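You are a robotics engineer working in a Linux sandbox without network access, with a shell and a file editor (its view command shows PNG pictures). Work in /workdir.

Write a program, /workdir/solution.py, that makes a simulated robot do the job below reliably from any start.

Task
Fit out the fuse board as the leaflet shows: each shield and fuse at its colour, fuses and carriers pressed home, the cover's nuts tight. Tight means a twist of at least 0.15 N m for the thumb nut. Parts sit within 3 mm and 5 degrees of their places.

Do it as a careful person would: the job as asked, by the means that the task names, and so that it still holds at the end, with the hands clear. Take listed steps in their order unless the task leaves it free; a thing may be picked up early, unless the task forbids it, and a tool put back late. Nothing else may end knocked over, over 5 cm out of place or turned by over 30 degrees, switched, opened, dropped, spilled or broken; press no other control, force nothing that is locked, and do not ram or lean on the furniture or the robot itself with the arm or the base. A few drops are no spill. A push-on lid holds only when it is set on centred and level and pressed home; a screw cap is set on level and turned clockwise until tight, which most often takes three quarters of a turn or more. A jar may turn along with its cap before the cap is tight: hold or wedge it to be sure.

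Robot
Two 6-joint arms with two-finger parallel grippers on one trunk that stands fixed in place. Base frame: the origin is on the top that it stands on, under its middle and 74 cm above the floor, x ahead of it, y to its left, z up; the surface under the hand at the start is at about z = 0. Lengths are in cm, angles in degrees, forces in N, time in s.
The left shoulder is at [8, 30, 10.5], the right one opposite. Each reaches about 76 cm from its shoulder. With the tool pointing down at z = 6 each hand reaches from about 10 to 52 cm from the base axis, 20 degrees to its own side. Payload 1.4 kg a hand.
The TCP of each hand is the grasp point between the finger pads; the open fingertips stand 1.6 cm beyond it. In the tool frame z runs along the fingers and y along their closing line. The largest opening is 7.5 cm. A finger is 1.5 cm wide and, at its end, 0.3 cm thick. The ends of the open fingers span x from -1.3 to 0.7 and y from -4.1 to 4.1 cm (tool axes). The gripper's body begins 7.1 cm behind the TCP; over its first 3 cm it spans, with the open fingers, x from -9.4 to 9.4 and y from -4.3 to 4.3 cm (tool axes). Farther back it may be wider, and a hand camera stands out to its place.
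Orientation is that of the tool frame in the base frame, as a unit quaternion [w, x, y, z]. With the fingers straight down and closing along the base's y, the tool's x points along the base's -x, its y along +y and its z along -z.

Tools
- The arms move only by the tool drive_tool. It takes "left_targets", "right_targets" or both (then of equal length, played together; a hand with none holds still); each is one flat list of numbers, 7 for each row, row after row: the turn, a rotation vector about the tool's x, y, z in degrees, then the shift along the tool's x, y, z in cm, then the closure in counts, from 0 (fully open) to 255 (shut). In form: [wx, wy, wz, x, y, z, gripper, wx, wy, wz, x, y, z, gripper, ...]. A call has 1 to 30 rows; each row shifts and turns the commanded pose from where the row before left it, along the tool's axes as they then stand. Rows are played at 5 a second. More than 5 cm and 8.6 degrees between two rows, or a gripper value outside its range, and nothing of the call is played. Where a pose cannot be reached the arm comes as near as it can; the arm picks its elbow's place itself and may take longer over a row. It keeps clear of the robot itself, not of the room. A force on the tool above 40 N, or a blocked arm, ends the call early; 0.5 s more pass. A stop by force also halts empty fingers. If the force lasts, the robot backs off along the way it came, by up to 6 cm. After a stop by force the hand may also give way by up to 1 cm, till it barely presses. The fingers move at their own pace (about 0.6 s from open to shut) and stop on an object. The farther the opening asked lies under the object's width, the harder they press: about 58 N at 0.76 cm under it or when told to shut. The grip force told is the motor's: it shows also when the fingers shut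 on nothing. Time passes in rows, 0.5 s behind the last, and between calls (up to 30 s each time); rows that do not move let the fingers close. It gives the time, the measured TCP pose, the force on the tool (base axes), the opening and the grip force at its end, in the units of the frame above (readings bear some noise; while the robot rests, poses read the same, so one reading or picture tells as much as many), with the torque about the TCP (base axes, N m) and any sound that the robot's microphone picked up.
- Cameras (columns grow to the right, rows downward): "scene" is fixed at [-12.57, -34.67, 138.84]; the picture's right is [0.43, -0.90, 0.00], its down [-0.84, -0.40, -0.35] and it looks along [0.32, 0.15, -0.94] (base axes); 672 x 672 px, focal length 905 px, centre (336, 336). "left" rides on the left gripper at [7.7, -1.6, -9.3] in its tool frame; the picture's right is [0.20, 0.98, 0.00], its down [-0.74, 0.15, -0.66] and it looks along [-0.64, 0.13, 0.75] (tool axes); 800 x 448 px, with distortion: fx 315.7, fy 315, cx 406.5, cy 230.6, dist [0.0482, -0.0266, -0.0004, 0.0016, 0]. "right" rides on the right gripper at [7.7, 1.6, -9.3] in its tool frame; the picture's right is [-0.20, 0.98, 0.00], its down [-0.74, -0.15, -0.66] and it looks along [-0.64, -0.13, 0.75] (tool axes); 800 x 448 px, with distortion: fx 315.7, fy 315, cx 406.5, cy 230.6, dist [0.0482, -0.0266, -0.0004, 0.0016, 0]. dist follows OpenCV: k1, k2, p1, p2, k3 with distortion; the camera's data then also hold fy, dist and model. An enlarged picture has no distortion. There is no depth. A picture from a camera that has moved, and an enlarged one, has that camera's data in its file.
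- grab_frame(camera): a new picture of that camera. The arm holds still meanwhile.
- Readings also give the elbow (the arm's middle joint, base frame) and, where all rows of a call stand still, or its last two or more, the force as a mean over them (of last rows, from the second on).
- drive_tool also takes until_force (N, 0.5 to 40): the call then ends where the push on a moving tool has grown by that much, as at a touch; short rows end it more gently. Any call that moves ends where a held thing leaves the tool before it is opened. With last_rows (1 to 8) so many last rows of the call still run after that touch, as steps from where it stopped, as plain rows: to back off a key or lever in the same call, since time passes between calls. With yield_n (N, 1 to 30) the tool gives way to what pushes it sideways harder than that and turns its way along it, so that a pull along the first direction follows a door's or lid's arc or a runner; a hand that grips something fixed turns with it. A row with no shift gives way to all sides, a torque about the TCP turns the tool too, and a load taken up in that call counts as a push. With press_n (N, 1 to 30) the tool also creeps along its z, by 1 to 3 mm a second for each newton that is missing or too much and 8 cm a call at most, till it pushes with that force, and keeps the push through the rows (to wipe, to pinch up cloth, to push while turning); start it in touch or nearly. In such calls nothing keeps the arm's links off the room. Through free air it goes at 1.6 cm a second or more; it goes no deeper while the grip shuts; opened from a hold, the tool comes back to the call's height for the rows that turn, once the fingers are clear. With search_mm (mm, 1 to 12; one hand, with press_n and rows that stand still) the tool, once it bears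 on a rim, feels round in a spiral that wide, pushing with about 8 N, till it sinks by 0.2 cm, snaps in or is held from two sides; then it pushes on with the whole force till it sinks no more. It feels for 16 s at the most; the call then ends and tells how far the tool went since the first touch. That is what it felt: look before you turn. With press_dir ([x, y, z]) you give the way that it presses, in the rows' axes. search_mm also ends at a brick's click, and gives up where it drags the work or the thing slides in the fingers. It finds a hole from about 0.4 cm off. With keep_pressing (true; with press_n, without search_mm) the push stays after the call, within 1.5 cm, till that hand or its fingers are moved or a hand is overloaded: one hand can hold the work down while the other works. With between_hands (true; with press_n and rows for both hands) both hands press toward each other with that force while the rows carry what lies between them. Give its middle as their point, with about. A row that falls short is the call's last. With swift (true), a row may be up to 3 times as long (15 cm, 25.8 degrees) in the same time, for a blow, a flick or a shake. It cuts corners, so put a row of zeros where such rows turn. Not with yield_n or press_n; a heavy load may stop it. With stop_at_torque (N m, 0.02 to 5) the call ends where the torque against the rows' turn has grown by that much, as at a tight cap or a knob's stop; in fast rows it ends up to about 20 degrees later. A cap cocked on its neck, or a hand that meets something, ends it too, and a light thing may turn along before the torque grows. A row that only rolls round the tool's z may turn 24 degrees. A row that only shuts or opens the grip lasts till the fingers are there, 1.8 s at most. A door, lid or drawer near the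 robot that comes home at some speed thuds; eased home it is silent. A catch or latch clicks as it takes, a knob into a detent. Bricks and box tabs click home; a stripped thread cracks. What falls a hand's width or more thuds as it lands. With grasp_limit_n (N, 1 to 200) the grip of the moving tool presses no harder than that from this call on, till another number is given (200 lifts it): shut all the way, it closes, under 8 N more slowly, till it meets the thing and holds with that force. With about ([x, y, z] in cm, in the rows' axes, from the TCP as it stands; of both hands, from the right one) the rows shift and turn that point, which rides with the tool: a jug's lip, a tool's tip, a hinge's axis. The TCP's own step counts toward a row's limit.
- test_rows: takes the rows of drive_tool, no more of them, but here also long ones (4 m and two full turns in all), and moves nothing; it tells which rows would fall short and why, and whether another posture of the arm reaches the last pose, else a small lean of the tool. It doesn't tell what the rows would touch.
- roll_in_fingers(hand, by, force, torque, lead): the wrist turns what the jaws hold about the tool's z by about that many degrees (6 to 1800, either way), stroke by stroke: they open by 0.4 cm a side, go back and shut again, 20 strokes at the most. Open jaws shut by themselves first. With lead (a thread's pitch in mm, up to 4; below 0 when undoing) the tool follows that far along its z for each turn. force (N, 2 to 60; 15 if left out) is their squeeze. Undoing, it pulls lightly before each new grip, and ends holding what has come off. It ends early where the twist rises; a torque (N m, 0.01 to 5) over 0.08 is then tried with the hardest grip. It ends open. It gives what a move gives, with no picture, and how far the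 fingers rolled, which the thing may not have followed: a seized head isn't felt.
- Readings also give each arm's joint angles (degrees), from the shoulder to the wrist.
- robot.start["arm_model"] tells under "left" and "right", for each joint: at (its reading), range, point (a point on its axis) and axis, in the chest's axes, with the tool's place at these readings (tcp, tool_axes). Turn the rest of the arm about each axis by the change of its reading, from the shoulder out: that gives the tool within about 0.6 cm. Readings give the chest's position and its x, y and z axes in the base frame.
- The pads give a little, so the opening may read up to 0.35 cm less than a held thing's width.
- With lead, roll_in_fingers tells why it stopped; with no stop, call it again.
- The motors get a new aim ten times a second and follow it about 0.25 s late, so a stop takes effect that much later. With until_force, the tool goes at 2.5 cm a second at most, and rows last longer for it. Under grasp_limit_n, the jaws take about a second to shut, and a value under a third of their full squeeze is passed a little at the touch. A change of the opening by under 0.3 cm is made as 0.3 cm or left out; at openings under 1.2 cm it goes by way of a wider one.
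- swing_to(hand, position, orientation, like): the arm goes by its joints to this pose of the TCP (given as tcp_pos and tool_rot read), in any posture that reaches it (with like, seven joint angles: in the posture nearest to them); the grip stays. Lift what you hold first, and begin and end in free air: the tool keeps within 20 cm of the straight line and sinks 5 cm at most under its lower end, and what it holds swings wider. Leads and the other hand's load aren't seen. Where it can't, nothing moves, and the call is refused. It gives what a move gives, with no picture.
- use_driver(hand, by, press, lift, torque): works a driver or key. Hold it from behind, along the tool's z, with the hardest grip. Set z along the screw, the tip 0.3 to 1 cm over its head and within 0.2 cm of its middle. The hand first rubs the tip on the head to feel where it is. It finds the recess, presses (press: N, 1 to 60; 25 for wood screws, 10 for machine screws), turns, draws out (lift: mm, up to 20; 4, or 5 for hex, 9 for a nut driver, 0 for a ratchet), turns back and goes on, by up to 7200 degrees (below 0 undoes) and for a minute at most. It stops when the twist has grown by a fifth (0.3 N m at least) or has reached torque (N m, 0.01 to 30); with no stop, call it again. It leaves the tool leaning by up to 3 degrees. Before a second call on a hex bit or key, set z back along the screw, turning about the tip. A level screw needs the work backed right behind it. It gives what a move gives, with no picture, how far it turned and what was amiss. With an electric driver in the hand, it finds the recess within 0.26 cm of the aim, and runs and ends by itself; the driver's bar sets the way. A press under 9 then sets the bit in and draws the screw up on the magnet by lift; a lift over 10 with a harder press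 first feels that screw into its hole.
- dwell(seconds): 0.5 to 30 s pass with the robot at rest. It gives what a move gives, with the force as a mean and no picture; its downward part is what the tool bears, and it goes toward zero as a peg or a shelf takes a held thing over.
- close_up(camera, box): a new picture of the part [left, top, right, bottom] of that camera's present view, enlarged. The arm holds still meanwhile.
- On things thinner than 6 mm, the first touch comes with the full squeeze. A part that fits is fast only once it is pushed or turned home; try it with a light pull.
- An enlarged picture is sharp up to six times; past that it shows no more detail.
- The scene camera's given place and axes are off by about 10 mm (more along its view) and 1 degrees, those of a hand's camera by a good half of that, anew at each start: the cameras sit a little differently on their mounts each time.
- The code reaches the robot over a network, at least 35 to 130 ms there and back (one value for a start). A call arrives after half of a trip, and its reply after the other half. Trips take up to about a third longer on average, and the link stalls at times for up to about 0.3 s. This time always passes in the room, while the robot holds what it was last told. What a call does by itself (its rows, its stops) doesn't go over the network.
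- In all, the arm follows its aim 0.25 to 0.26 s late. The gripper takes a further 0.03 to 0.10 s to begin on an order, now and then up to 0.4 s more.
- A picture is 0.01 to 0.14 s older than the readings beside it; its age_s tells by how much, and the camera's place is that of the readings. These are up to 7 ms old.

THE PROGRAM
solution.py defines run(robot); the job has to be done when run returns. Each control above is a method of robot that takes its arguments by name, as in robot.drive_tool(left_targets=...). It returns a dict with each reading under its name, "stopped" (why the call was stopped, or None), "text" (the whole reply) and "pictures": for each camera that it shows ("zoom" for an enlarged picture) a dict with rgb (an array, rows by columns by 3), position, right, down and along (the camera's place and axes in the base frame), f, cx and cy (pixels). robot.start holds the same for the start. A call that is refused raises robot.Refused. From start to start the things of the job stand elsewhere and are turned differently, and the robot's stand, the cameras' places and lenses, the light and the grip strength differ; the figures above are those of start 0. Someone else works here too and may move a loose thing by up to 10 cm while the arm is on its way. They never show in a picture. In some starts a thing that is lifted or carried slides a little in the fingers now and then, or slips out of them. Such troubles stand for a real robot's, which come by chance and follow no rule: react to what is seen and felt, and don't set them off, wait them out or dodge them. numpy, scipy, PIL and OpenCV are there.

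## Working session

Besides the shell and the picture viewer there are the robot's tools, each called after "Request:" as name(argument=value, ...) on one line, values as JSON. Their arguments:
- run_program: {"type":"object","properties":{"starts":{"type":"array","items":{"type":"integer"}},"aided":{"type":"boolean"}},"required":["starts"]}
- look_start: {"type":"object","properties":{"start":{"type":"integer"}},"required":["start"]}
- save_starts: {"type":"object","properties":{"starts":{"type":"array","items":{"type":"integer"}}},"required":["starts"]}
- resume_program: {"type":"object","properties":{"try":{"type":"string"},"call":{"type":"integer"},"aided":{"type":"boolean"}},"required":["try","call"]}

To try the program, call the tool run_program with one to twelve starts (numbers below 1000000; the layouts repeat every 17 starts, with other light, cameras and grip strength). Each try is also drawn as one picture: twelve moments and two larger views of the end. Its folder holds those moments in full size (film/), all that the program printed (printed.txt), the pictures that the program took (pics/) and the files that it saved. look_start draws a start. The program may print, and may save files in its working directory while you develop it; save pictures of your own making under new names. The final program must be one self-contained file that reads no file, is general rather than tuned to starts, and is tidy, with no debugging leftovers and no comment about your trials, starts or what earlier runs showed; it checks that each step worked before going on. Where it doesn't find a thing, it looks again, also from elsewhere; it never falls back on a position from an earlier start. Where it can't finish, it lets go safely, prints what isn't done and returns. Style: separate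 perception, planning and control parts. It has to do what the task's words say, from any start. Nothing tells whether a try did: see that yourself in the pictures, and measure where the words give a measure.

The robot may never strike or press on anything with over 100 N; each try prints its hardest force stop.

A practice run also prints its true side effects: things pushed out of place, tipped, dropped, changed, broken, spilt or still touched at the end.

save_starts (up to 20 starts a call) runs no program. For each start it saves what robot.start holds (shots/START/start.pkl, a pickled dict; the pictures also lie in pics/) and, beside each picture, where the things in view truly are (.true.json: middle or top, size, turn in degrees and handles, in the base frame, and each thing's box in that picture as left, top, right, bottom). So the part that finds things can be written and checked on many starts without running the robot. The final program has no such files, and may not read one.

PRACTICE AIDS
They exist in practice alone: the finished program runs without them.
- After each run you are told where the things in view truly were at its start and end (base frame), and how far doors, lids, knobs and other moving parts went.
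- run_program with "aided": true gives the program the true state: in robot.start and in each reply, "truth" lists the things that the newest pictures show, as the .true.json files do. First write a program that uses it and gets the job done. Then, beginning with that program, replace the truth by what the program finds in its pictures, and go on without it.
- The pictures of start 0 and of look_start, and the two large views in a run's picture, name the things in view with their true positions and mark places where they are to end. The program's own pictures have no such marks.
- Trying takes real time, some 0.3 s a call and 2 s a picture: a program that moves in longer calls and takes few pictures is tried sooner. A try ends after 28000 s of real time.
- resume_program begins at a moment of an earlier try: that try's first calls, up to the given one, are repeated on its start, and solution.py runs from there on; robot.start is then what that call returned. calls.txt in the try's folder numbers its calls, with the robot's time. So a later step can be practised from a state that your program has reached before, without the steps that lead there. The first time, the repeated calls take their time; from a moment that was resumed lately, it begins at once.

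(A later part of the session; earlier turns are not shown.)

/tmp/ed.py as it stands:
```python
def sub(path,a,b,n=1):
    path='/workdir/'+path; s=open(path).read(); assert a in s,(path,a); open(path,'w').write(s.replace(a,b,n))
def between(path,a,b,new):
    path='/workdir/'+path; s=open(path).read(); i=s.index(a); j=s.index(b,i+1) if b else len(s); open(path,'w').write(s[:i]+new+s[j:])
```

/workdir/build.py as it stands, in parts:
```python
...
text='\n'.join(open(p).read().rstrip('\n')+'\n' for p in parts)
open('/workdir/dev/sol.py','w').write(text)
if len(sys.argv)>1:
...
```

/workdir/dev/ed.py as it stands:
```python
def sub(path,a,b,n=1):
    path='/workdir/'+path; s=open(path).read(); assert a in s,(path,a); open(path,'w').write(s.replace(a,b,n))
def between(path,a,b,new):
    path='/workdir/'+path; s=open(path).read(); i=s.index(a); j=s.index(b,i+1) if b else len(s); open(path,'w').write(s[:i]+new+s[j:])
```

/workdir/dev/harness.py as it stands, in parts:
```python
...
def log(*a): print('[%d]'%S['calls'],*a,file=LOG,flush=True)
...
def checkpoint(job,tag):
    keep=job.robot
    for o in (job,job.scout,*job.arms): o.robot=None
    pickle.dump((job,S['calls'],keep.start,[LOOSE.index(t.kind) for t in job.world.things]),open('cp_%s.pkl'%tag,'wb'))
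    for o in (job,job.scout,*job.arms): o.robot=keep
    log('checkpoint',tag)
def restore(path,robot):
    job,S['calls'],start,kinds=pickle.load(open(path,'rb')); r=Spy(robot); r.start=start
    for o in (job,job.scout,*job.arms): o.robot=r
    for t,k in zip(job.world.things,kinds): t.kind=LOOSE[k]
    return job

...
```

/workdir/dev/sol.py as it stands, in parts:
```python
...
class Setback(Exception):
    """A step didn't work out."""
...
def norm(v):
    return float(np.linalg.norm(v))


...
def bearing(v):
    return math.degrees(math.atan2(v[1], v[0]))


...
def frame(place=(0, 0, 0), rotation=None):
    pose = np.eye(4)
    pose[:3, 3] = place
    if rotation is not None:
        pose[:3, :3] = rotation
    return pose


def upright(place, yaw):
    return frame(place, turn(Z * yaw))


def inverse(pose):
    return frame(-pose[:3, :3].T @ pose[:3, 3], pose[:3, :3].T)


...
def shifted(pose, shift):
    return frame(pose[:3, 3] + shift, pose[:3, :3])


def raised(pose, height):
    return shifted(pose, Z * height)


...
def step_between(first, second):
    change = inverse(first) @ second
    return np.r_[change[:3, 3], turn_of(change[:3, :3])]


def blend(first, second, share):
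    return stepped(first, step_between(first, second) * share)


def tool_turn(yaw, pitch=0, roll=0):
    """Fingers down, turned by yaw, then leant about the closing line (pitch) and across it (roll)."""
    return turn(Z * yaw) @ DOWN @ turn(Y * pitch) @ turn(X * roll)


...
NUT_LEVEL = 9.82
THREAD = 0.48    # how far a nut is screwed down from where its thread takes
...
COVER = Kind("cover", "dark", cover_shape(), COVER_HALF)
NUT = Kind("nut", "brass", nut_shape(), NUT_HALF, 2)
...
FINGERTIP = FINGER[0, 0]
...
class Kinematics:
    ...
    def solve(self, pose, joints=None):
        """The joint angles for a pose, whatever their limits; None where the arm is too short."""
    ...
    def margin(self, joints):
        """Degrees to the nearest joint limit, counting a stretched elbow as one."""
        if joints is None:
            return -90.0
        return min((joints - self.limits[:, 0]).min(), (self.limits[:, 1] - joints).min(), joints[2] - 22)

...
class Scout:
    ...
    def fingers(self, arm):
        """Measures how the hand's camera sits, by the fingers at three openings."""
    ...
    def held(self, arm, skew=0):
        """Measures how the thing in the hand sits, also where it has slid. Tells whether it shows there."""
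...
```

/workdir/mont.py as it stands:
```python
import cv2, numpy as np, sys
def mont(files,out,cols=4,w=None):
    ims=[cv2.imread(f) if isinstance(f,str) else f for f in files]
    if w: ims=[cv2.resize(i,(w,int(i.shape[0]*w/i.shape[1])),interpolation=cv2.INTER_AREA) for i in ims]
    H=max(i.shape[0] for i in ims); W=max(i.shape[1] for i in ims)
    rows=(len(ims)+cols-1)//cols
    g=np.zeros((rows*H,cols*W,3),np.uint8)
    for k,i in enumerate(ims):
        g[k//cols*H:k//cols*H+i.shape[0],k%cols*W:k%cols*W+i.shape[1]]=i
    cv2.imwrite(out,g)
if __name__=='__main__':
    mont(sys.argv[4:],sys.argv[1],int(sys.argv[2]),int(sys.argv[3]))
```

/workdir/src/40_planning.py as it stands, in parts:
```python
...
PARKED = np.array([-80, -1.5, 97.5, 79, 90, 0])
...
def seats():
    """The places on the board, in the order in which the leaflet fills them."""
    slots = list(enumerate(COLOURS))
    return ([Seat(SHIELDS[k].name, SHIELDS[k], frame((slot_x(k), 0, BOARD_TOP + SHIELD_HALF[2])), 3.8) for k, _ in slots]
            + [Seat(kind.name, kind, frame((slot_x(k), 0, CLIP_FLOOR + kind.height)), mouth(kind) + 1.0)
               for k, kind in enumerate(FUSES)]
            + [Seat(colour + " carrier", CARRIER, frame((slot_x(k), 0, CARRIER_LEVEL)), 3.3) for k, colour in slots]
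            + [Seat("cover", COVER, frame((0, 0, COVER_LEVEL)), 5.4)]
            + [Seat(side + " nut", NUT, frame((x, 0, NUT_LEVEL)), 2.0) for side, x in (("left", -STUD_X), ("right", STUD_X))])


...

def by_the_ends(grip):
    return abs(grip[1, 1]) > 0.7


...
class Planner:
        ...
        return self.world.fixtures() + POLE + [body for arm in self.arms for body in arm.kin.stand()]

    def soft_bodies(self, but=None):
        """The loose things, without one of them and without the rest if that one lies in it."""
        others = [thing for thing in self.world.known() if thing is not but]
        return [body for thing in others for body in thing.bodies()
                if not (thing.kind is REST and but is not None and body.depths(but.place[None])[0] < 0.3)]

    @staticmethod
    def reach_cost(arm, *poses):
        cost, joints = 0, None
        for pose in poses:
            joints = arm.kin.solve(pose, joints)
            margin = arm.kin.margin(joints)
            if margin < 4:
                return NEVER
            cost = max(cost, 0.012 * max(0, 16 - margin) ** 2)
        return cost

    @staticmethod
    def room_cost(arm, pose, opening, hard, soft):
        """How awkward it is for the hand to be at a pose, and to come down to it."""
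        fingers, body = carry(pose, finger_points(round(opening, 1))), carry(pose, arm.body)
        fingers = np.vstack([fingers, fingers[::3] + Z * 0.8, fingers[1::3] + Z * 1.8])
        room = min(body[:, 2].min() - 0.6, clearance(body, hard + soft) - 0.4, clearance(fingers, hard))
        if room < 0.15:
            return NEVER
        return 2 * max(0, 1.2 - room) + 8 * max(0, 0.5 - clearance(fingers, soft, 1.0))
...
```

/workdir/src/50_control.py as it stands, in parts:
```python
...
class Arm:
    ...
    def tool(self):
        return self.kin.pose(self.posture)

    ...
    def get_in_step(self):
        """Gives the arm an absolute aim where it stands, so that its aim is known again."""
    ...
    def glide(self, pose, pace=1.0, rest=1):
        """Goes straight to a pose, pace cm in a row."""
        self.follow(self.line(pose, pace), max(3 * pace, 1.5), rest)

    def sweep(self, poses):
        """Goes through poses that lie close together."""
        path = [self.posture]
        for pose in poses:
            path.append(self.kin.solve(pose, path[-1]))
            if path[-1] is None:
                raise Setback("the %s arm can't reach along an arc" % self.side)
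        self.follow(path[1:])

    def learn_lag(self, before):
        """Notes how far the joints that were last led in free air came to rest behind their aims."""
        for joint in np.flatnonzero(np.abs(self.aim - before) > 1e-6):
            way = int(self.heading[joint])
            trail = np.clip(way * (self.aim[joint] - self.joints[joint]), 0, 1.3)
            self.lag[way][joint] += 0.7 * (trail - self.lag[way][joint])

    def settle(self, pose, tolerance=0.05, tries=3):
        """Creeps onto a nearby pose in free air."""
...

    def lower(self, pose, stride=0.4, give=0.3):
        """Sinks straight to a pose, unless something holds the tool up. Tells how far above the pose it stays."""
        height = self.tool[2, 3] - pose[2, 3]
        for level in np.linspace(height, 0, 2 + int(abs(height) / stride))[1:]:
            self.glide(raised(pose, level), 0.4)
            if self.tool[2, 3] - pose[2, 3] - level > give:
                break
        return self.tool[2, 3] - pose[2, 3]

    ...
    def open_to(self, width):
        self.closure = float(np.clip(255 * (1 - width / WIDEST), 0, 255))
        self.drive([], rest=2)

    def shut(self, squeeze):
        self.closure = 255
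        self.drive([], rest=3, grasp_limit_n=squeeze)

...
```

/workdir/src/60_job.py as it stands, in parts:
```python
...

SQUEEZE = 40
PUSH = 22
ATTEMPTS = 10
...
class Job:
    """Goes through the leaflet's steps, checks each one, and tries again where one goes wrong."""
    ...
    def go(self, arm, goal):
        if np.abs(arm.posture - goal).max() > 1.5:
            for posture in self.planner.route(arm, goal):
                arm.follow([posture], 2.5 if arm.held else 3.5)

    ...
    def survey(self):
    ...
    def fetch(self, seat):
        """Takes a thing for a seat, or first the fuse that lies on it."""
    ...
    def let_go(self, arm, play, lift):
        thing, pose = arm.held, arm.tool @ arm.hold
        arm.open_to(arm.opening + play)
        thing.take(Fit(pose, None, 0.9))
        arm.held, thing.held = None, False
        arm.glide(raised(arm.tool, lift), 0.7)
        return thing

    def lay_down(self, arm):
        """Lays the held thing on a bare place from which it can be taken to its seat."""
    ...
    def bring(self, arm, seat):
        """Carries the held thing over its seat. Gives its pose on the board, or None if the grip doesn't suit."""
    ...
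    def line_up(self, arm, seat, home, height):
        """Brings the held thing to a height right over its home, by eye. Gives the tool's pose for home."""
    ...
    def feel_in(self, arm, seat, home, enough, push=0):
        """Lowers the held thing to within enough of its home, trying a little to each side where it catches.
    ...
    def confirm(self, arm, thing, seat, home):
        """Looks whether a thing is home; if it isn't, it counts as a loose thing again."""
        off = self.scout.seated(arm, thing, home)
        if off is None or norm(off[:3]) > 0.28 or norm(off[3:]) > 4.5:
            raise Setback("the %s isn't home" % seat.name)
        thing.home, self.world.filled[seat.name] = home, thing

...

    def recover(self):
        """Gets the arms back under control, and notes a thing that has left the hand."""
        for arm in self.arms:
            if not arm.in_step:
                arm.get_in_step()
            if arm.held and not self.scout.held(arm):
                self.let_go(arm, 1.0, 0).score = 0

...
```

```bash
cd /workdir && python3 - <<'E'
import sys; sys.path.insert(0,'/workdir/dev')
from ed import *
between('src/50_control.py','    def sweep(self','    def learn_lag','')
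sub('src/50_control.py','''    def lower(self''','''    def rise(self, height):
        """Goes straight up by a height, or by as much of it as the arm reaches."""
        for share in (1, 0.6, 0.3):
            pose = raised(self.tool, height * share)
            if self.kin.margin(self.kin.solve(pose, self.posture)) > 0.5:
                return self.glide(pose, 0.7)

    def lower(self''')
sub('src/40_planning.py','frame((x, 0, NUT_LEVEL)), 2.0)','frame((x, 0, NUT_LEVEL)), 1.9)')
sub('src/40_planning.py','''    @staticmethod
    def backed_off''','''    @staticmethod
    def stroke(arm, nut):
        """The tool's poses at both ends of the longest handy clockwise turn of a nut from where the hand is."""
        yaw, room = bearing(arm.tool[:3, 1]) - 90, []
        for way in (1, -1):
            margins = (arm.kin.margin(arm.kin.solve(nut_grip(nut, yaw + way * angle))) for angle in range(5, 125, 5))
            room.append(5 * len(list(itertools.takewhile(lambda margin: margin > 4, margins))))
        back = min(room[0], max(60, 120 - room[1]))
        return nut_grip(nut, yaw + back), nut_grip(nut, yaw - min(room[1], 120 - back))

    @staticmethod
    def backed_off''')
sub('src/40_planning.py','''def by_the_ends''','''def nut_grip(place, yaw):
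    """The tool's pose that has a nut at a place deep between the fingertips."""
    rotation = tool_turn(yaw)
    return frame(place + rotation @ (0.15, 0, 0.45 - FINGERTIP), rotation)


def by_the_ends''')
sub('src/60_job.py','''        arm.glide(raised(arm.tool, lift), 0.7)
''','''        arm.rise(lift)
''')
between('src/60_job.py','    def recover(self):',None,'''    def put_nut(self, arm, seat, home):
        self.level_nut(arm, seat, shifted(home, (-0.36 * home[0, 3], 0, 0)))
        self.feel_in(arm, seat._replace(entry=1.1), raised(home, THREAD), 0.27)
        thing, place = arm.held, (arm.tool @ arm.hold)[:3, 3] - Z * THREAD
        first, last = self.planner.stroke(arm, place)
        angle = norm(step_between(first, last)[3:])
        self.let_go(arm, 1.2, 0)
        for turned in np.arange(0, MOST_TURNS * 360, max(angle, 30)):
            self.grip_nut(arm, raised(first, 0.2 * (turned < 720)), LIGHT_SQUEEZE)
            arm.glide(raised(last, -0.1))
            if (arm.twist > SNUG or turned > (MOST_TURNS - 2) * 360) and self.tighten(arm, first, last):
                arm.open_to(4.5)
                arm.rise(2.2)
                return self.confirm(arm, thing, seat, home)
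        arm.open_to(4.5)
        raise Setback("the %s doesn't get tight" % seat.name)

    def level_nut(self, arm, seat, perch):
        """Stands the nut on the cover and takes it anew, so that it sits level and at a known depth in the fingers."""
        pose = self.line_up(arm, seat, perch, seat.entry)
        arm.lower(raised(pose, -0.9), 0.2, 0.22)
        nut = arm.tool @ arm.hold
        place = np.r_[nut[:2, 3], (pose @ arm.hold)[2, 3]]
        self.grip_nut(arm, nut_grip(place, bearing(arm.tool[:3, 1]) - 90), SQUEEZE)
        arm.hold = inverse(arm.tool) @ upright(place, bearing(nut[:3, 0]))
        arm.rise(seat.entry)

    @staticmethod
    def grip_nut(arm, pose, squeeze):
        arm.open_to(3.4)
        arm.glide(pose)
        if norm(step_between(arm.tool, pose)[:3]) > 0.15:
            arm.get_in_step()
            arm.settle(pose, 0.08, 2)
        arm.shut(squeeze)
        if not 1.7 < arm.opening < 2.6:
            arm.open_to(4.5)
            raise Setback("the fingers didn't shut on the nut as they should")

    def tighten(self, arm, first, last):
        """Turns a nut on in small steps with the hardest grip. Tells whether it has got tight."""
        share, most = 4 / norm(step_between(first, last)[3:]), 0
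        for _ in range(4):
            self.grip_nut(arm, first, HARDEST_SQUEEZE)
            for step in range(1, 9):
                arm.glide(blend(first, last, min(1, step * share)))
                most = max(most, arm.twist)
                if most > TIGHT:
                    return True
            if most < SNUG:
                break
        return most > 0.75 * TIGHT

    # Going through the steps

    def recover(self):
        """Gets the arms back under control and clear, and notes a thing that has left the hand."""
        for arm in self.arms:
            if not arm.in_step:
                arm.get_in_step()
            if arm.held and not self.scout.held(arm):
                self.let_go(arm, 1.0, 0).score = 0
            if np.abs(arm.posture - PARKED).max() > 10:
                arm.rise(3)

    def fill(self, seat):
        """Goes on till a seat has its thing."""
        for attempt in range(ATTEMPTS):
            try:
                if attempt:
                    self.recover()
                if self.holder is None:
                    self.fetch(seat)
                arm = self.holder
                if arm is not None:
                    home = self.bring(arm, seat) if arm.held.kind is seat.kind else None
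                    if home is not None:
                        return getattr(self, "put_" + seat.kind.family)(arm, seat, home)
                    self.lay_down(arm)
            except Setback as setback:
                print("Trying again:", setback)
        raise Setback("the %s couldn't be fitted" % seat.name)

    def stand_clear(self):
        """Lays down what is still held and parks the arms."""
        for arm in self.arms:
            try:
                if arm.held:
                    self.lay_down(arm)
                self.go(arm, PARKED)
            except Setback as setback:
                print("Not parked:", setback)


def run(robot):
    job = Job(robot)
    try:
        job.survey()
        for seat in seats():
            job.fill(seat)
    except Setback as setback:
        print("Stopped:", setback)
    job.stand_clear()
    undone = [seat.name for seat in seats() if seat.name not in job.world.filled]
    print("Not done: " + ", ".join(undone) if undone else "The fuse board is fitted out.")
''')
sub('src/60_job.py','SQUEEZE = 40\n','LIGHT_SQUEEZE, SQUEEZE, HARDEST_SQUEEZE = 18, 40, 200\nSNUG, TIGHT = 0.12, 0.4    # twists as they are read, with the joints\' friction in them\nMOST_TURNS = 9\n')
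E
cat > dev/e_8.py <<'E'
from harness import *
def run(robot):
    job=restore('/workdir/runs/028_start30/cp_cover.pkl',robot); W=job.world; S_=seats()
    for t in W.things:
        if t.kind is COVER: t.home[2,3]=8.3
        if t.kind is NUT: t.pose[2,3]=.7
    for seat in S_[13:]:
        log('==',seat.name); job.fill(seat); checkpoint(job,seat.name.replace(' ',''))
    job.stand_clear()
E
cat >> dev/harness.py <<'E'
_tighten=Job.tighten
def tighten(self,arm,*a):
    t0=arm.twist; o=_tighten(self,arm,*a); log('   tighten',t0,'->',arm.twist,o); return o
Job.tighten=tighten
E
python3 build.py e_8; python3 lint.py
```

```text
(no output)
```

Request:
resume_program(try="028_start30", call=934, aided=true)

```text
start 30: the program ran to its end; ended at 2853 s after 1910 calls; force stops 0; side effects: fuse nut is still touched; picture: runs/035_start30/film.png
truly, at the start (base frame, cm): white fuse shield middle [34.3, -2.3, 0.5], turned 114.0 degrees; blue fuse shield middle [38.8, -13.6, 0.5], turned -92.0 degrees; red fuse shield middle [44.2, 5.6, 0.5], turned -83.0 degrees; green fuse shield middle [43.0, -3.3, 0.5], turned 97.0 degrees; fuse cover middle [34.9, -62.8, 2.6], turned -91.0 degrees; white cartridge fuse middle [41.7, -8.2, 0.3], turned 40.0 degrees; blue cartridge fuse middle [11.5, -7.9, 0.5], turned 126.0 degrees; red cartridge fuse middle [21.2, 8.4, 0.6], turned 73.0 degrees; green cartridge fuse middle [31.4, -8.0, 0.8], turned -23.0 degrees; fuse carrier middle [12.4, -43.4, 1.6], turned -162.0 degrees; fuse carrier middle [17.8, -54.8, 1.6], turned -13.0 degrees; fuse carrier middle [24.3, -58.7, 1.6], turned -12.0 degrees; fuse carrier middle [26.5, -73.0, 1.6], turned 113.0 degrees; thumb nut middle [33.1, 22.3, 0.7],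 turned 140.0 degrees; thumb nut middle [18.4, 13.0, 0.7], turned 28.0 degrees; fuse board leaflet middle [58.6, -38.3, 13.3], turned -107.0 degrees
truly, at the end (base frame, cm): white fuse shield middle [32.5, -24.9, 4.7], turned -91.0 degrees; fuse cover middle [32.4, -30.0, 8.3], turned -90.0 degrees; fuse carrier middle [32.5, -35.1, 6.8], turned 90.0 degrees; fuse carrier middle [32.5, -24.9, 6.8], turned 90.0 degrees; fuse carrier middle [32.5, -28.3, 6.8], turned -90.0 degrees; thumb nut middle [32.5, -21.4, 11.2], turned -80.0 degrees; thumb nut middle [32.5, -21.7, 9.8], turned -67.0 degrees; fuse rest middle [17.0, -7.1, 1.2], turned -121.0 degrees; fuse board leaflet middle [58.6, -38.3, 13.3], turned -107.0 degrees; large burner cap middle [21.5, 83.0, 0.6], turned -90.0 degrees; large burner base middle [39.5, 82.5, 1.2], turned -90.0 degrees
CRASH Setback("the left nut couldn't be fitted") [('run', 15), ('run', 9), ('fill', 2109)]
```

```bash
cd /workdir && grep -v "board r" runs/035_start30/log.txt | cut -c1-200
```

```text
[934] == left nut
[935]    choose nut [17.56 12.68  0.7 ] right cost 0.3 open 3.7 skew 0 lean 0 direct
[939]    observe 0.0s nut [18.0, 13.7, 0.7] 0.95
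[940]    thing r 0.96 [18.06 13.66  0.63] slope 0.5 yaw -0.2 
[942]    thing r 0.96 [17.99 13.6   0.71] slope 0.0 yaw -0.1 
[948]    held r 0.89 [17.94 13.36  2.48] slope 1.2 yaw 0.1 grip [ 0.    0.06  1.3  -0.54 -0.13 20.21] w 2.04
[954]    held r 0.92 [ 32.29 -20.87  12.05] slope 0.3 yaw -49.3 grip [ 0.2  -0.06  1.3  -0.54 -0.13 20.21] w 2.04
[960]    held r 0.93 [ 32.44 -23.96  11.5 ] slope 0.3 yaw -48.8 grip [ 0.2  -0.06  1.3  -0.54 -0.13 20.21] w 2.04
[976]    lower 0.70 z 10.96 F [ 1.7 -0.2  3.4]
[986]    held r 0.94 [ 32.65 -23.89  11.67] slope 0.3 yaw -49.0 grip [-0.16  0.08  1.34 -0.45 -0.05 20.26] w 2.07
[991]    held r 0.93 [ 32.36 -20.96  11.29] slope 0.1 yaw -49.1 grip [-0.16  0.08  1.34 -0.45 -0.05 20.26] w 2.07
[994]    lower 0.23 z 11.79 F [ 1.4 -1.8  3.7]
[1107]    tighten 0.19 -> 0.45 True
[1112]    seated r 0.39 [ 32.22 -20.94   9.89] slope 2.1 yaw -49.2 
[1112] >> seated nut None [([32.5, -21.7, 9.8], -67.0, 0, [9.1, 10.5])]
[1112] !! Trying again: the left nut isn't home
[1113]    choose nut [32.32 22.89  0.7 ] left cost 0.0 open 3.7 skew 0 lean 0 relay
[1117]    observe 0.0s nut [31.9, 23.1, -0.1] 0.95
[1118]    thing l 0.93 [31.92 23.07 -0.  ] slope 0.0 yaw -0.1 
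[1120]    thing l 0.90 [31.84 22.9   0.17] slope 0.6 yaw -0.1 
[1122]    thing l 0.96 [31.94 22.9   0.12] slope 0.0 yaw 0.0 
[1124]    thing l 0.96 [31.9  22.91  0.11] slope 0.0 yaw 0.2 
[1130]    held l 0.93 [32.01 22.92  2.39] slope 0.3 yaw 0.1 grip [-0.15  0.04  1.1  -0.2   0.3   0.08] w 2.07
[1137]    observe 0.0s 
[1138]    held l 0.87 [12.12  1.18  6.56] slope 0.5 yaw -80.0 grip [-0.03  0.06  1.22 -0.2   0.3   0.08] w 2.04
[1142]    lower 1.35 z 2.47 F [-0.6 -1.1  7.4]
[1220]    choose nut [11.9   1.62  1.25] left cost 0.0 open 3.7 skew 0 lean 0 relay
[1223]    observe 0.0s 
[1224]    thing l 0.92 [12.27  1.05  0.34] slope 0.7 yaw -0.0 
[1297]    choose nut [12.2   1.22  0.7 ] left cost 0.0 open 3.7 skew 0 lean 0 relay
[1300]    observe 0.0s 
[1301]    thing l 0.93 [12.21  1.17  0.43] slope 0.6 yaw -0.1 
[1304]    thing l 0.92 [12.13  1.21  0.63] slope 0.0 yaw -0.2 
[1310]    held l 0.92 [12.12  1.47  2.44] slope 0.2 yaw 0.1 grip [ 0.1  -0.46  1.15  0.06 -0.52 80.45] w 2.02
[1390]    observe 0.0s 
[1391]    held l 0.93 [19.74  5.67  6.66] slope 0.3 yaw -60.1 grip [ 0.1  -0.46  1.15  0.06 -0.52 80.45] w 2.02
[1396]    lower 1.00 z 2.05 F [-0.2 -1.3  8.7]
[1399]    choose nut [19.97  5.62  0.9 ] right cost 0.3 open 3.7 skew 0 lean 0 direct
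[1407]    observe 0.0s 
[1408]    thing r 0.96 [20.02  5.75  0.44] slope 0.9 yaw -0.0 
[1411]    thing r 0.94 [19.96  5.67  0.7 ] slope 0.0 yaw -0.5 
[1417]    held r 0.93 [20.05  5.79  2.68] slope 0.3 yaw -0.2 grip [   0.01   -0.03    1.17    0.12   -0.04 -179.91] w 2.07
[1424]    held r 0.84 [ 32.4  -20.85  12.35] slope 0.1 yaw 110.9 grip [   0.     -0.03    1.17    0.12   -0.04 -179.91] w 2.07
[1430]    held r 0.89 [ 32.19 -23.86  11.66] slope 0.3 yaw 110.6 grip [   0.01   -0.04    1.17    0.12   -0.04 -179.91] w 2.07
[1447]    lower 0.55 z 10.67 F [ 1.2 -1.1  4.3]
[1454]    held r 0.89 [ 32.44 -23.83  11.33] slope 0.1 yaw 110.8 grip [ -0.04   0.02   1.2   -0.04  -0.23 179.97] w 2.07
[1460]    held r 0.82 [ 32.43 -21.3   10.9 ] slope 0.1 yaw 110.7 grip [ -0.03   0.02   1.2   -0.04  -0.23 179.97] w 2.07
[1468]    lower 1.04 z 12.42 F [ 2.  -1.2  6.7]
[1473]    held r 0.82 [ 32.42 -21.22  10.86] slope 0.1 yaw 110.8 grip [ -0.03   0.02   1.2   -0.04  -0.23 179.97] w 2.07
[1480]    lower 1.01 z 12.40 F [ 2.1 -1.4  6.6]
[1487]    lower 1.01 z 12.40 F [ 1.8 -0.8  7.6]
[1492]    lower 1.01 z 12.40 F [ 1.9 -0.8  6.1]
[1499]    lower 1.00 z 12.39 F [ 2.1 -0.1  7.2]
[1504]    held r 0.86 [ 32.27 -21.06  10.88] slope 0.2 yaw 110.9 grip [ -0.03   0.02   1.2   -0.04  -0.23 179.97] w 2.07
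[1511]    lower 1.00 z 12.38 F [-0.3 -0.8  6.9]
[1517]    lower 1.07 z 12.45 F [1.  0.2 2.4]
[1524]    lower 1.02 z 12.40 F [ 1.6 -0.4  7. ]
[1531]    lower 1.02 z 12.40 F [ 0.9 -0.9  7.1]
[1536]    held r 0.82 [ 32.7  -21.02  11.  ] slope 0.5 yaw 110.7 grip [ -0.03   0.02   1.2   -0.04  -0.23 179.97] w 2.07
[1542]    held r 0.82 [ 32.45 -21.09  11.06] slope 0.2 yaw 111.0 grip [ -0.03   0.02   1.2   -0.04  -0.23 179.97] w 2.07
[1549]    lower 1.03 z 12.43 F [ 3.  -1.5  5.2]
[1555]    lower 1.03 z 12.43 F [-0.6 -1.2  4.2]
[1560]    lower 1.00 z 12.40 F [ 0.4 -1.4  7. ]
[1567]    lower 0.99 z 12.39 F [ 0.9 -0.9  7.3]
[1572]    held r 0.81 [ 32.52 -21.11  10.91] slope 0.5 yaw 111.1 grip [ -0.03   0.02   1.2   -0.04  -0.23 179.97] w 2.07
[1580]    lower 1.01 z 12.40 F [ 1.  -0.8  7.7]
[1586]    lower 1.05 z 12.44 F [1.4 0.6 3.8]
[1593]    lower 1.01 z 12.40 F [0.3 0.3 6.1]
[1599]    lower 1.06 z 12.45 F [ 0.8 -0.4  2.4]
[1605]    lower 1.06 z 12.45 F [0.9 1.  2.4]
[1611]    lower 1.06 z 12.45 F [1.5 0.2 3.5]
[1613] !! Trying again: the nut won't go on
[1614]    held r 0.86 [ 32.61 -20.76  11.17] slope 0.9 yaw 111.0 grip [ -0.04   0.02   1.2   -0.04  -0.23 179.97] w 2.07
[1619]    held r 0.80 [ 32.6  -21.08  12.1 ] slope 0.3 yaw 110.8 grip [ -0.04   0.02   1.2   -0.04  -0.23 179.97] w 2.07
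[1625]    held r 0.88 [ 32.45 -24.19  11.39] slope 0.3 yaw 110.8 grip [ -0.03   0.02   1.2   -0.04  -0.23 179.97] w 2.07
[1639]    lower 0.88 z 11.01 F [ 1.1 -0.7  4.3]
[1646]    held r 0.90 [ 32.67 -24.13  11.31] slope 0.2 yaw 110.9 grip [  0.28   0.02   1.18   0.11  -0.09 179.93] w 2.04
[1652]    held r 0.83 [ 32.51 -21.17  11.  ] slope 0.2 yaw 110.9 grip [  0.29   0.02   1.18   0.11  -0.09 179.93] w 2.04
[1660]    lower 1.06 z 12.40 F [ 0.7 -1.1  6.1]
[1665]    held r 0.83 [ 32.76 -21.14  10.82] slope 0.6 yaw 110.7 grip [  0.29   0.02   1.18   0.11  -0.09 179.93] w 2.04
[1671]    held r 0.82 [ 32.54 -21.28  10.97] slope 0.3 yaw 111.0 grip [  0.29   0.02   1.18   0.11  -0.09 179.93] w 2.04
[1677]    lower 1.04 z 12.41 F [ 0.8 -0.2  5.8]
[1683]    lower 1.07 z 12.44 F [1.1 0.5 1.8]
[1690]    lower 1.02 z 12.39 F [ 0.  -1.4  5.9]
[1697]    lower 1.02 z 12.39 F [ 0.2 -0.5  7.1]
[1702]    held r 0.82 [ 32.48 -21.14  10.86] slope 0.5 yaw 110.8 grip [  0.29   0.02   1.18   0.11  -0.09 179.93] w 2.04
[1709]    lower 1.04 z 12.40 F [ 0.7 -1.2  3.9]
[1715]    lower 1.07 z 12.43 F [-0.1 -0.3  4.5]
[1719]    lower 1.08 z 12.44 F [ 1.5 -0.2  3.3]
[1725]    lower 1.09 z 12.45 F [1.9 0.9 2. ]
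[1730]    held r 0.86 [ 32.89 -21.07  11.05] slope 1.2 yaw 110.9 grip [  0.29   0.02   1.18   0.11  -0.09 179.93] w 2.04
[1736]    held r 0.84 [ 32.25 -21.21  10.88] slope 0.2 yaw 110.7 grip [  0.29   0.02   1.18   0.11  -0.09 179.93] w 2.04
[1744]    lower 1.04 z 12.42 F [ 1.4 -0.9  5.5]
[1750]    lower 1.01 z 12.40 F [ 1.1 -0.5  5.8]
[1757]    lower 0.99 z 12.38 F [ 1.8 -0.9  7.5]
[1763]    lower 1.06 z 12.44 F [ 2.1 -1.4  2.7]
[1768]    held r 0.82 [ 32.59 -21.15  10.87] slope 1.2 yaw 110.8 grip [  0.29   0.02   1.18   0.11  -0.09 179.93] w 2.04
[1773]    lower 1.02 z 12.39 F [ 1.8 -0.3  6.9]
[1779]    lower 1.02 z 12.39 F [ 0.6 -0.2  6.4]
[1786]    lower 1.01 z 12.38 F [0.8 0.2 7.9]
[1792]    lower 1.05 z 12.42 F [1.7 0.2 2.9]
[1798]    lower 1.06 z 12.43 F [2.2 0.  4.1]
[1805]    lower 1.03 z 12.40 F [ 1.  -0.5  7.8]
[1807] !! Trying again: the nut won't go on
[1808]    held r 0.88 [ 32.81 -20.82  10.82] slope 1.0 yaw 110.7 grip [  0.29   0.02   1.18   0.11  -0.09 179.94] w 2.04
[1813]    held r 0.82 [ 32.59 -21.1   11.87] slope 0.4 yaw 110.7 grip [  0.28   0.02   1.18   0.11  -0.09 179.94] w 2.04
[1819]    held r 0.92 [ 32.52 -24.15  11.36] slope 0.1 yaw 111.1 grip [  0.29   0.02   1.18   0.11  -0.09 179.93] w 2.04
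[1830]    lower 0.89 z 11.00 F [1.9 0.2 4. ]
[1837]    held r 0.93 [ 32.38 -24.14  11.52] slope 0.1 yaw 110.8 grip [  0.3   -0.01   1.37  -0.03  -0.1  179.86] w 2.04
[1842]    held r 0.83 [ 32.43 -21.    11.25] slope 0.2 yaw 111.1 grip [  0.3   -0.     1.37  -0.03  -0.1  179.86] w 2.04
[1850]    lower 0.89 z 12.44 F [ 1.7 -1.4  6.3]
[1855]    held r 0.82 [ 32.44 -21.11  10.83] slope 0.3 yaw 110.8 grip [  0.3   -0.01   1.37  -0.03  -0.1  179.86] w 2.04
[1861]    held r 0.82 [ 32.4  -21.12  10.99] slope 0.1 yaw 110.8 grip [  0.3   -0.01   1.37  -0.03  -0.1  179.86] w 2.04
[1869]    lower 0.86 z 12.42 F [ 0.  -1.1  5.8]
[1876]    lower 0.88 z 12.44 F [1.1 0.  5.7]
[1883]    lower 0.87 z 12.43 F [ 0.6 -1.3  6.2]
[1890]    lower 0.87 z 12.43 F [ 0.8 -0.1  7.4]
[1895]    held r 0.82 [ 32.64 -20.96  10.83] slope 1.0 yaw 111.1 grip [  0.3   -0.01   1.37  -0.03  -0.1  179.86] w 2.04
[1901]    held r 0.83 [ 32.58 -21.02  11.1 ] slope 0.4 yaw 110.8 grip [  0.3   -0.01   1.37  -0.03  -0.1  179.86] w 2.04
[1909]    lower 0.86 z 12.44 F [-0.9 -0.6  4.9]
[1916]    lower 0.85 z 12.43 F [ 1.8 -0.1  6.4]
[1922]    lower 0.84 z 12.42 F [ 0.8 -0.9  6.7]
[1928]    lower 0.87 z 12.45 F [0.7 0.5 6. ]
[1933]    held r 0.85 [ 32.76 -20.95  10.86] slope 0.8 yaw 110.6 grip [  0.31  -0.01   1.37  -0.03  -0.1  179.86] w 2.04
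[1937]    held r 0.84 [ 32.43 -21.06  11.17] slope 0.2 yaw 110.8 grip [  0.31  -0.01   1.37  -0.02  -0.1  179.86] w 2.04
[1943]    lower 0.84 z 12.43 F [ 0.4 -0.8  5.6]
[1950]    lower 0.83 z 12.41 F [-1.  -1.6  5.6]
[1957]    lower 0.84 z 12.43 F [0.8 0.2 5.6]
[1964]    lower 0.85 z 12.44 F [ 1.1 -0.5  6.9]
[1969]    held r 0.85 [ 32.77 -20.99  10.92] slope 1.1 yaw 110.7 grip [  0.31  -0.01   1.37  -0.02  -0.1  179.86] w 2.04
[1973]    held r 0.83 [ 32.41 -20.98  11.18] slope 0.1 yaw 110.9 grip [  0.31  -0.01   1.37  -0.02  -0.1  179.86] w 2.04
[1981]    lower 0.88 z 12.44 F [-1.1 -0.4  4.9]
[1988]    lower 0.85 z 12.41 F [ 1.5 -0.7  7. ]
[1995]    lower 0.86 z 12.42 F [-0.4 -0.9  5.3]
[2002]    lower 0.86 z 12.42 F [-0.5 -1.4  5.9]
[2009]    lower 0.87 z 12.43 F [ 0.9 -1.1  6.9]
[2016]    lower 0.87 z 12.43 F [ 1.  -2.   7.5]
[2018] !! Trying again: the nut won't go on
[2019]    held r 0.86 [ 32.61 -20.69  10.83] slope 0.6 yaw 110.8 grip [  0.31  -0.01   1.37  -0.02  -0.1  179.86] w 2.04
[2024]    held r 0.82 [ 32.66 -20.91  12.13] slope 0.7 yaw 110.8 grip [  0.31  -0.01   1.37  -0.02  -0.1  179.86] w 2.04
[2030]    held r 0.93 [ 32.55 -24.05  11.42] slope 0.2 yaw 110.7 grip [  0.31  -0.01   1.37  -0.02  -0.1  179.86] w 2.04
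[2045]    lower 0.71 z 11.02 F [-0.3 -0.6  4.8]
[2055]    held r 0.94 [ 32.45 -24.01  11.6 ] slope 0.2 yaw 110.9 grip [  0.02   0.01   1.25  -0.15   0.08 179.78] w 2.07
[2061]    held r 0.80 [ 32.45 -21.12  11.31] slope 0.3 yaw 110.8 grip [  0.01   0.02   1.25  -0.14   0.08 179.78] w 2.07
[2069]    lower 1.02 z 12.47 F [1.8 0.  5.1]
[2074]    held r 0.84 [ 32.27 -21.26  10.86] slope 0.3 yaw 110.9 grip [  0.03   0.01   1.25  -0.14   0.08 179.78] w 2.07
[2082]    lower 1.03 z 12.46 F [ 1.2 -0.9  6.7]
[2088]    lower 1.07 z 12.50 F [ 2.2 -0.1  1.6]
[2095]    lower 1.02 z 12.46 F [ 3.  -1.1  8.2]
[2101]    lower 1.03 z 12.46 F [0.8 1.  3.8]
[2106]    held r 0.81 [ 32.51 -21.15  10.96] slope 0.3 yaw 110.8 grip [  0.03   0.01   1.25  -0.14   0.08 179.78] w 2.07
[2114]    lower 1.01 z 12.45 F [ 1.4 -1.2  7. ]
[2121]    lower 1.01 z 12.46 F [ 0.2 -0.6  6. ]
[2127]    lower 1.05 z 12.49 F [1.1 0.6 3.1]
[2134]    lower 1.01 z 12.45 F [1.4 1.  6.6]
[2139]    held r 0.80 [ 32.55 -21.04  10.85] slope 0.3 yaw 110.9 grip [  0.03   0.01   1.25  -0.14   0.08 179.78] w 2.07
[2145]    lower 1.02 z 12.45 F [-0.5 -0.8  6.1]
[2152]    lower 1.03 z 12.46 F [1.  0.  7.2]
[2159]    lower 1.02 z 12.45 F [ 1.6 -1.4  8.2]
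[2166]    lower 1.05 z 12.47 F [ 1.6 -1.2  7.3]
[2171]    held r 0.84 [ 32.28 -21.12  10.86] slope 0.2 yaw 110.8 grip [  0.03   0.01   1.25  -0.14   0.08 179.78] w 2.07
[2178]    lower 1.03 z 12.46 F [ 1.1 -1.1  6.8]
[2185]    lower 1.02 z 12.45 F [1.3 0.4 8.8]
[2191]    lower 1.06 z 12.49 F [1.1 0.9 2.5]
[2198]    lower 1.03 z 12.46 F [ 1.2 -0.5  6.4]
[2205]    lower 0.99 z 12.42 F [ 0.6 -0.3  7.2]
[2211]    lower 1.01 z 12.44 F [ 2.3 -1.6  7.8]
[2213] !! Trying again: the nut won't go on
[2214]    held r 0.81 [ 32.49 -20.79  10.84] slope 0.2 yaw 110.8 grip [  0.03   0.01   1.25  -0.14   0.08 179.78] w 2.07
[2219]    held r 0.84 [ 32.36 -20.63  11.87] slope 0.4 yaw -79.2 grip [  0.02   0.01   1.25  -0.14   0.08 179.78] w 2.07
[2225]    held r 0.78 [ 32.53 -23.79  11.3 ] slope 0.8 yaw -79.3 grip [  0.02   0.01   1.25  -0.14   0.08 179.78] w 2.07
[2231]    held r 0.81 [ 32.54 -24.02  11.38] slope 1.7 yaw -79.8 grip [  0.02   0.01   1.25  -0.14   0.08 179.78] w 2.07
[2237]    held r 0.82 [ 32.45 -23.67  11.21] slope 0.7 yaw -79.2 grip [  0.03   0.02   1.25  -0.14   0.08 179.78] w 2.07
[2245]    lower 1.98 z 12.12 F [1.4 0.1 0.7]
[2252]    held r 0.79 [ 32.74 -23.91  11.57] slope 0.2 yaw -83.5 grip [  0.25   0.     1.02   0.12  -0.37 179.76] w 2.04
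[2258]    held r 0.90 [ 32.2  -21.06  11.3 ] slope 0.8 yaw -79.4 grip [  0.25   0.     1.02   0.12  -0.37 179.76] w 2.04
[2262]    held r 0.89 [ 32.4  -20.81  11.19] slope 0.7 yaw -79.3 grip [  0.25   0.     1.02   0.12  -0.37 179.76] w 2.04
[2267]    lower 0.99 z 12.17 F [1.5 2.6 6.7]
[2272]    held r 0.88 [ 32.48 -20.88  10.97] slope 1.9 yaw -79.2 grip [  0.25   0.     1.02   0.12  -0.37 179.76] w 2.04
[2280]    lower 1.01 z 12.19 F [-0.2  1.7  3.6]
[2286]    lower 1.02 z 12.20 F [0.5 1.  3.9]
[2292]    lower 1.03 z 12.21 F [0.3 1.4 4.9]
[2299]    lower 0.99 z 12.18 F [0.5 0.6 8.2]
[2304]    held r 0.84 [ 32.17 -21.15  10.99] slope 1.5 yaw -79.6 grip [  0.26   0.     1.02   0.12  -0.37 179.76] w 2.04
[2310]    held r 0.88 [ 32.44 -20.65  11.12] slope 0.8 yaw -78.9 grip [  0.26   0.     1.02   0.12  -0.37 179.76] w 2.04
[2315]    held r 0.88 [ 32.41 -21.1   11.17] slope 1.9 yaw -79.5 grip [  0.26   0.     1.02   0.12  -0.37 179.76] w 2.04
[2323]    lower 1.02 z 12.22 F [0.9 1.5 7. ]
[2330]    lower 1.02 z 12.22 F [1.  2.4 7. ]
[2337]    lower 1.04 z 12.24 F [0.9 0.7 4.2]
[2344]    lower 1.00 z 12.20 F [-2.   0.5  4.4]
[2349]    held r 0.88 [ 32.59 -20.83  11.04] slope 1.3 yaw -79.4 grip [  0.26   0.     1.02   0.12  -0.37 179.76] w 2.04
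[2354]    held r 0.86 [ 32.28 -20.9   11.13] slope 1.3 yaw -79.5 grip [  0.26   0.     1.02   0.12  -0.37 179.76] w 2.04
[2361]    lower 1.00 z 12.21 F [1.2 1.1 6.8]
[2368]    lower 0.99 z 12.20 F [1.1 1.  7.2]
[2373]    lower 0.99 z 12.20 F [1.2 0.6 7.5]
[2379]    lower 1.02 z 12.23 F [1.9 1.3 3. ]
[2384]    held r 0.88 [ 32.11 -20.72  11.03] slope 1.1 yaw -79.3 grip [  0.26   0.     1.02   0.12  -0.37 179.76] w 2.04
[2390]    held r 0.88 [ 32.33 -20.66  11.18] slope 1.0 yaw -78.9 grip [  0.26   0.     1.02   0.12  -0.37 179.76] w 2.04
[2396]    held r 0.89 [ 32.28 -20.98  11.03] slope 1.2 yaw -79.2 grip [  0.26   0.     1.02   0.12  -0.37 179.76] w 2.04
[2403]    lower 1.07 z 12.26 F [1.3 1.9 2.4]
[2409]    lower 1.07 z 12.26 F [0.7 1.6 3.4]
[2415]    lower 1.07 z 12.26 F [1.3 0.7 1.2]
[2422]    lower 1.02 z 12.21 F [1.1 2.2 7.3]
[2429]    lower 1.01 z 12.21 F [0.9 1.5 8.2]
[2435]    lower 1.06 z 12.25 F [0.1 0.8 3.2]
[2437] !! Trying again: the nut won't go on
[2438]    held r 0.86 [ 32.51 -20.45  11.21] slope 1.8 yaw -79.4 grip [  0.26   0.     1.02   0.13  -0.37 179.76] w 2.04
[2443]    held r 0.82 [ 32.5  -20.99  12.16] slope 0.3 yaw 111.0 grip [  0.25   0.     1.02   0.13  -0.37 179.76] w 2.04
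[2449]    held r 0.91 [ 32.62 -24.07  11.49] slope 0.2 yaw 110.8 grip [  0.26   0.     1.02   0.12  -0.37 179.76] w 2.04
[2464]    lower 0.83 z 10.81 F [ 1.8 -0.6  2.1]
[2471]    held r 0.93 [ 32.56 -23.95  11.35] slope 0.1 yaw 111.0 grip [  0.06   0.01   1.24  -0.16   0.1  179.84] w 2.07
[2477]    held r 0.80 [ 32.62 -21.15  10.99] slope 0.2 yaw 110.6 grip [  0.06   0.01   1.24  -0.16   0.1  179.84] w 2.07
[2485]    lower 0.99 z 12.45 F [ 1.7 -1.1  6.5]
[2490]    held r 0.80 [ 32.73 -21.06  10.89] slope 0.5 yaw 110.7 grip [  0.06   0.01   1.24  -0.16   0.1  179.84] w 2.07
[2496]    held r 0.82 [ 32.39 -21.13  11.03] slope 0.2 yaw 110.8 grip [  0.06   0.01   1.24  -0.16   0.1  179.84] w 2.07
[2504]    lower 0.96 z 12.43 F [ 1.  -0.8  7.2]
[2511]    lower 0.94 z 12.42 F [ 0.2 -0.3  4.9]
[2518]    lower 0.95 z 12.42 F [ 0.5 -0.1  6.9]
[2523]    lower 0.95 z 12.43 F [ 0.9 -0.2  7.6]
[2528]    held r 0.84 [ 32.35 -21.12  10.96] slope 0.2 yaw 110.8 grip [  0.06   0.01   1.24  -0.16   0.1  179.85] w 2.07
[2536]    lower 1.00 z 12.44 F [ 1.7 -1.9  6.2]
[2542]    lower 1.02 z 12.46 F [ 1.2 -0.1  3.8]
[2548]    lower 1.01 z 12.46 F [ 2.2 -0.2  5. ]
[2555]    lower 0.99 z 12.43 F [ 1.7 -1.1  6.8]
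[2560]    held r 0.82 [ 32.76 -20.94  10.87] slope 0.1 yaw 110.9 grip [  0.06   0.01   1.24  -0.16   0.1  179.85] w 2.07
[2566]    held r 0.81 [ 32.55 -21.03  11.03] slope 0.3 yaw 111.1 grip [  0.06   0.01   1.24  -0.16   0.1  179.85] w 2.07
[2572]    lower 0.97 z 12.43 F [ 2.  -1.2  7.7]
[2579]    lower 0.99 z 12.44 F [ 1.8 -2.1  6.5]
[2584]    lower 0.97 z 12.42 F [ 0.9 -1.3  6.2]
[2591]    lower 0.95 z 12.41 F [ 1.7 -0.3  7.1]
[2596]    held r 0.84 [ 32.37 -21.16  10.91] slope 0.2 yaw 110.8 grip [  0.06   0.01   1.24  -0.16   0.1  179.85] w 2.07
[2603]    lower 1.00 z 12.43 F [ 2.1 -0.4  7.6]
[2609]    lower 1.03 z 12.46 F [1.  0.2 3.5]
[2616]    lower 1.01 z 12.43 F [ 1.7 -0.7  7. ]
[2623]    lower 0.99 z 12.41 F [ 1.8 -1.1  7. ]
[2629]    lower 1.03 z 12.46 F [1.2 0.  1.9]
[2635]    lower 1.01 z 12.44 F [-0.1 -1.6  3.7]
[2637] !! Trying again: the nut won't go on
[2638]    held r 0.84 [ 32.48 -20.67  10.83] slope 0.3 yaw 110.9 grip [  0.06   0.01   1.24  -0.16   0.1  179.85] w 2.07
[2643]    held r 0.85 [ 32.46 -20.56  12.09] slope 0.2 yaw -79.2 grip [  0.06   0.01   1.24  -0.16   0.1  179.85] w 2.07
[2649]    held r 0.81 [ 32.63 -23.62  11.34] slope 0.7 yaw -79.3 grip [  0.06   0.01   1.24  -0.16   0.1  179.85] w 2.07
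[2655]    held r 0.82 [ 32.48 -23.98  11.47] slope 1.2 yaw -79.5 grip [  0.06   0.01   1.24  -0.16   0.1  179.85] w 2.07
[2661]    held r 0.82 [ 32.52 -23.69  11.31] slope 0.6 yaw -79.5 grip [  0.06   0.01   1.24  -0.16   0.1  179.85] w 2.07
[2675]    lower 0.98 z 11.10 F [1.7 1.  2.6]
[2682]    held r 0.80 [ 32.6  -23.69  11.34] slope 0.1 yaw -79.2 grip [  0.19  -0.01   1.25  -0.04   0.74 179.93] w 2.07
[2688]    held r 0.88 [ 32.43 -20.79  11.25] slope 0.4 yaw -79.2 grip [  0.18  -0.01   1.25  -0.04   0.74 179.93] w 2.07
[2696]    lower 0.95 z 12.38 F [1.4 1.  5.9]
[2701]    held r 0.89 [ 32.5  -20.7   10.94] slope 0.3 yaw -79.0 grip [  0.19  -0.01   1.25  -0.04   0.74 179.93] w 2.07
[2708]    lower 1.01 z 12.40 F [1.7 2.6 7.2]
[2713]    lower 1.01 z 12.41 F [-0.1  2.2  5.6]
[2719]    lower 1.00 z 12.39 F [0.6 0.8 5.5]
[2725]    lower 1.01 z 12.40 F [0.6 0.  4.5]
[2730]    held r 0.89 [ 32.61 -20.72  10.96] slope 0.9 yaw -79.2 grip [  0.19  -0.01   1.25  -0.04   0.74 179.93] w 2.04
[2738]    lower 1.01 z 12.42 F [1.7 2.2 3.1]
[2744]    lower 0.98 z 12.40 F [0.8 1.5 6.1]
[2751]    lower 0.99 z 12.40 F [0.  0.4 5.4]
[2757]    lower 1.01 z 12.42 F [-0.1  0.4  2.9]
[2762]    held r 0.86 [ 32.65 -20.5   10.98] slope 1.0 yaw -79.5 grip [  0.19  -0.01   1.25  -0.04   0.74 179.93] w 2.04
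[2768]    held r 0.88 [ 32.44 -20.81  11.27] slope 0.7 yaw -79.2 grip [  0.19  -0.01   1.25  -0.04   0.74 179.93] w 2.04
[2776]    lower 0.97 z 12.40 F [1.1 1.6 7.4]
[2783]    lower 0.97 z 12.40 F [0.8 1.  6.7]
[2789]    lower 1.01 z 12.44 F [1.8 1.9 3.2]
[2795]    lower 0.97 z 12.40 F [1.  0.7 6.7]
[2800]    held r 0.89 [ 32.43 -20.68  10.94] slope 0.7 yaw -79.2 grip [  0.19  -0.01   1.25  -0.04   0.74 179.93] w 2.04
[2808]    lower 0.99 z 12.43 F [0.4 0.3 3.8]
[2815]    lower 0.97 z 12.40 F [0.6 0.5 6.8]
[2822]    lower 0.96 z 12.39 F [1.1 1.7 6.7]
[2829]    lower 0.96 z 12.40 F [-0.2  0.6  5.8]
[2835]    lower 1.00 z 12.43 F [1.4 1.5 3.9]
[2842]    lower 0.98 z 12.42 F [0.2 2.1 6.7]
[2844] !! Trying again: the nut won't go on
```

```bash
cd /workdir && grep "board r" runs/035_start30/log.txt | cut -c1-130 | sed -n '1,7p;12,16p;60,66p'; python3 mont.py v/a.jpg 3 600 runs/035_start30/dbg/0990* runs/035_start30/dbg/0991* runs/035_start30/dbg/111[12]*
```

```text
[953]    board r 0.89 [ 32.65 -29.02   0.03] slope 0.6 yaw -88.9 off [-0.07  0.03  0.01  0.38  0.26  0.19] B [ 32.56 -29.15 -89.16
[959]    board r 0.91 [ 32.56 -29.05   0.03] slope 0.5 yaw -89.0 off [-0.06 -0.01  0.02  0.31  0.27  0.13] B [ 32.55 -29.15 -89.16
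[985]    board r 0.84 [ 32.57 -29.09   0.06] slope 0.4 yaw -89.0 off [-0.03  0.    0.04  0.31  0.12  0.11] B [ 32.55 -29.15 -89.17
[990]    board r 0.90 [ 32.6  -29.12   0.02] slope 0.6 yaw -89.1 off [-0.01  0.02  0.01  0.49  0.11  0.08] B [ 32.55 -29.15 -89.17
[1111]    board r 0.62 [ 32.59 -29.24   0.13] slope 2.1 yaw -89.3 off [ 0.06  0.06  0.13  2.08  0.45 -0.06] B [ 32.55 -29.16 -89.1
[1423]    board r 0.90 [ 32.51 -29.14  -0.03] slope 0.2 yaw -89.1 off [-0.01 -0.03 -0.03  0.11  0.14  0.03] B [ 32.55 -29.16 -89.1
[1429]    board r 0.93 [ 32.53 -29.11   0.02] slope 0.2 yaw -89.0 off [-0.03 -0.02  0.02  0.21  0.07  0.11] B [ 32.55 -29.16 -89.1
[1535]    board r 0.90 [ 32.53 -29.13  -0.03] slope 0.3 yaw -89.0 off [-0.02 -0.01 -0.03  0.25 -0.    0.16] B [ 32.54 -29.17 -89.1
[1541]    board r 0.91 [ 32.53 -29.15  -0.  ] slope 0.3 yaw -89.0 off [-0.01 -0.01 -0.01  0.26  0.04  0.14] B [ 32.54 -29.17 -89.1
[1571]    board r 0.91 [ 32.53 -29.21  -0.02] slope 0.3 yaw -89.1 off [ 0.03 -0.01 -0.02  0.24  0.03  0.03] B [ 32.54 -29.17 -89.1
[1618]    board r 0.89 [ 32.52 -29.22  -0.05] slope 0.1 yaw -89.2 off [ 0.03 -0.02 -0.04  0.09  0.07 -0.03] B [ 32.54 -29.17 -89.1
[1624]    board r 0.85 [ 32.56 -29.18   0.01] slope 0.2 yaw -89.2 off [ 0.    0.01 -0.    0.18  0.05 -0.04] B [ 32.54 -29.17 -89.1
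[2395]    board r 0.84 [ 32.55 -29.2   -0.22] slope 1.4 yaw -89.3 off [ 0.04 -0.03 -0.21  0.15  1.37 -0.22] B [ 32.58 -29.16 -89.1
[2442]    board r 0.92 [ 32.55 -29.12   0.05] slope 0.3 yaw -88.9 off [-0.03 -0.01  0.05 -0.15 -0.17  0.15] B [ 32.58 -29.15 -89.1
[2448]    board r 0.93 [ 32.56 -29.08   0.07] slope 0.3 yaw -88.9 off [-0.05 -0.01  0.06  0.11 -0.22  0.14] B [ 32.58 -29.15 -89.1
[2470]    board r 0.84 [ 32.61 -29.12   0.07] slope 0.2 yaw -89.1 off [-0.02  0.01  0.06 -0.04 -0.17  0.02] B [ 32.58 -29.15 -89.1
[2476]    board r 0.88 [ 32.59 -29.14   0.06] slope 0.3 yaw -89.0 off [-0.    0.    0.05  0.12 -0.19  0.1 ] B [ 32.58 -29.15 -89.1
[2489]    board r 0.90 [ 32.56 -29.13   0.02] slope 0.2 yaw -89.0 off [-0.02 -0.02  0.02  0.09 -0.14  0.06] B [ 32.58 -29.15 -89.1
[2495]    board r 0.89 [ 32.61 -29.11   0.07] slope 0.3 yaw -89.0 off [-0.02  0.01  0.05  0.24 -0.12  0.07] B [ 32.58 -29.15 -89.1
```

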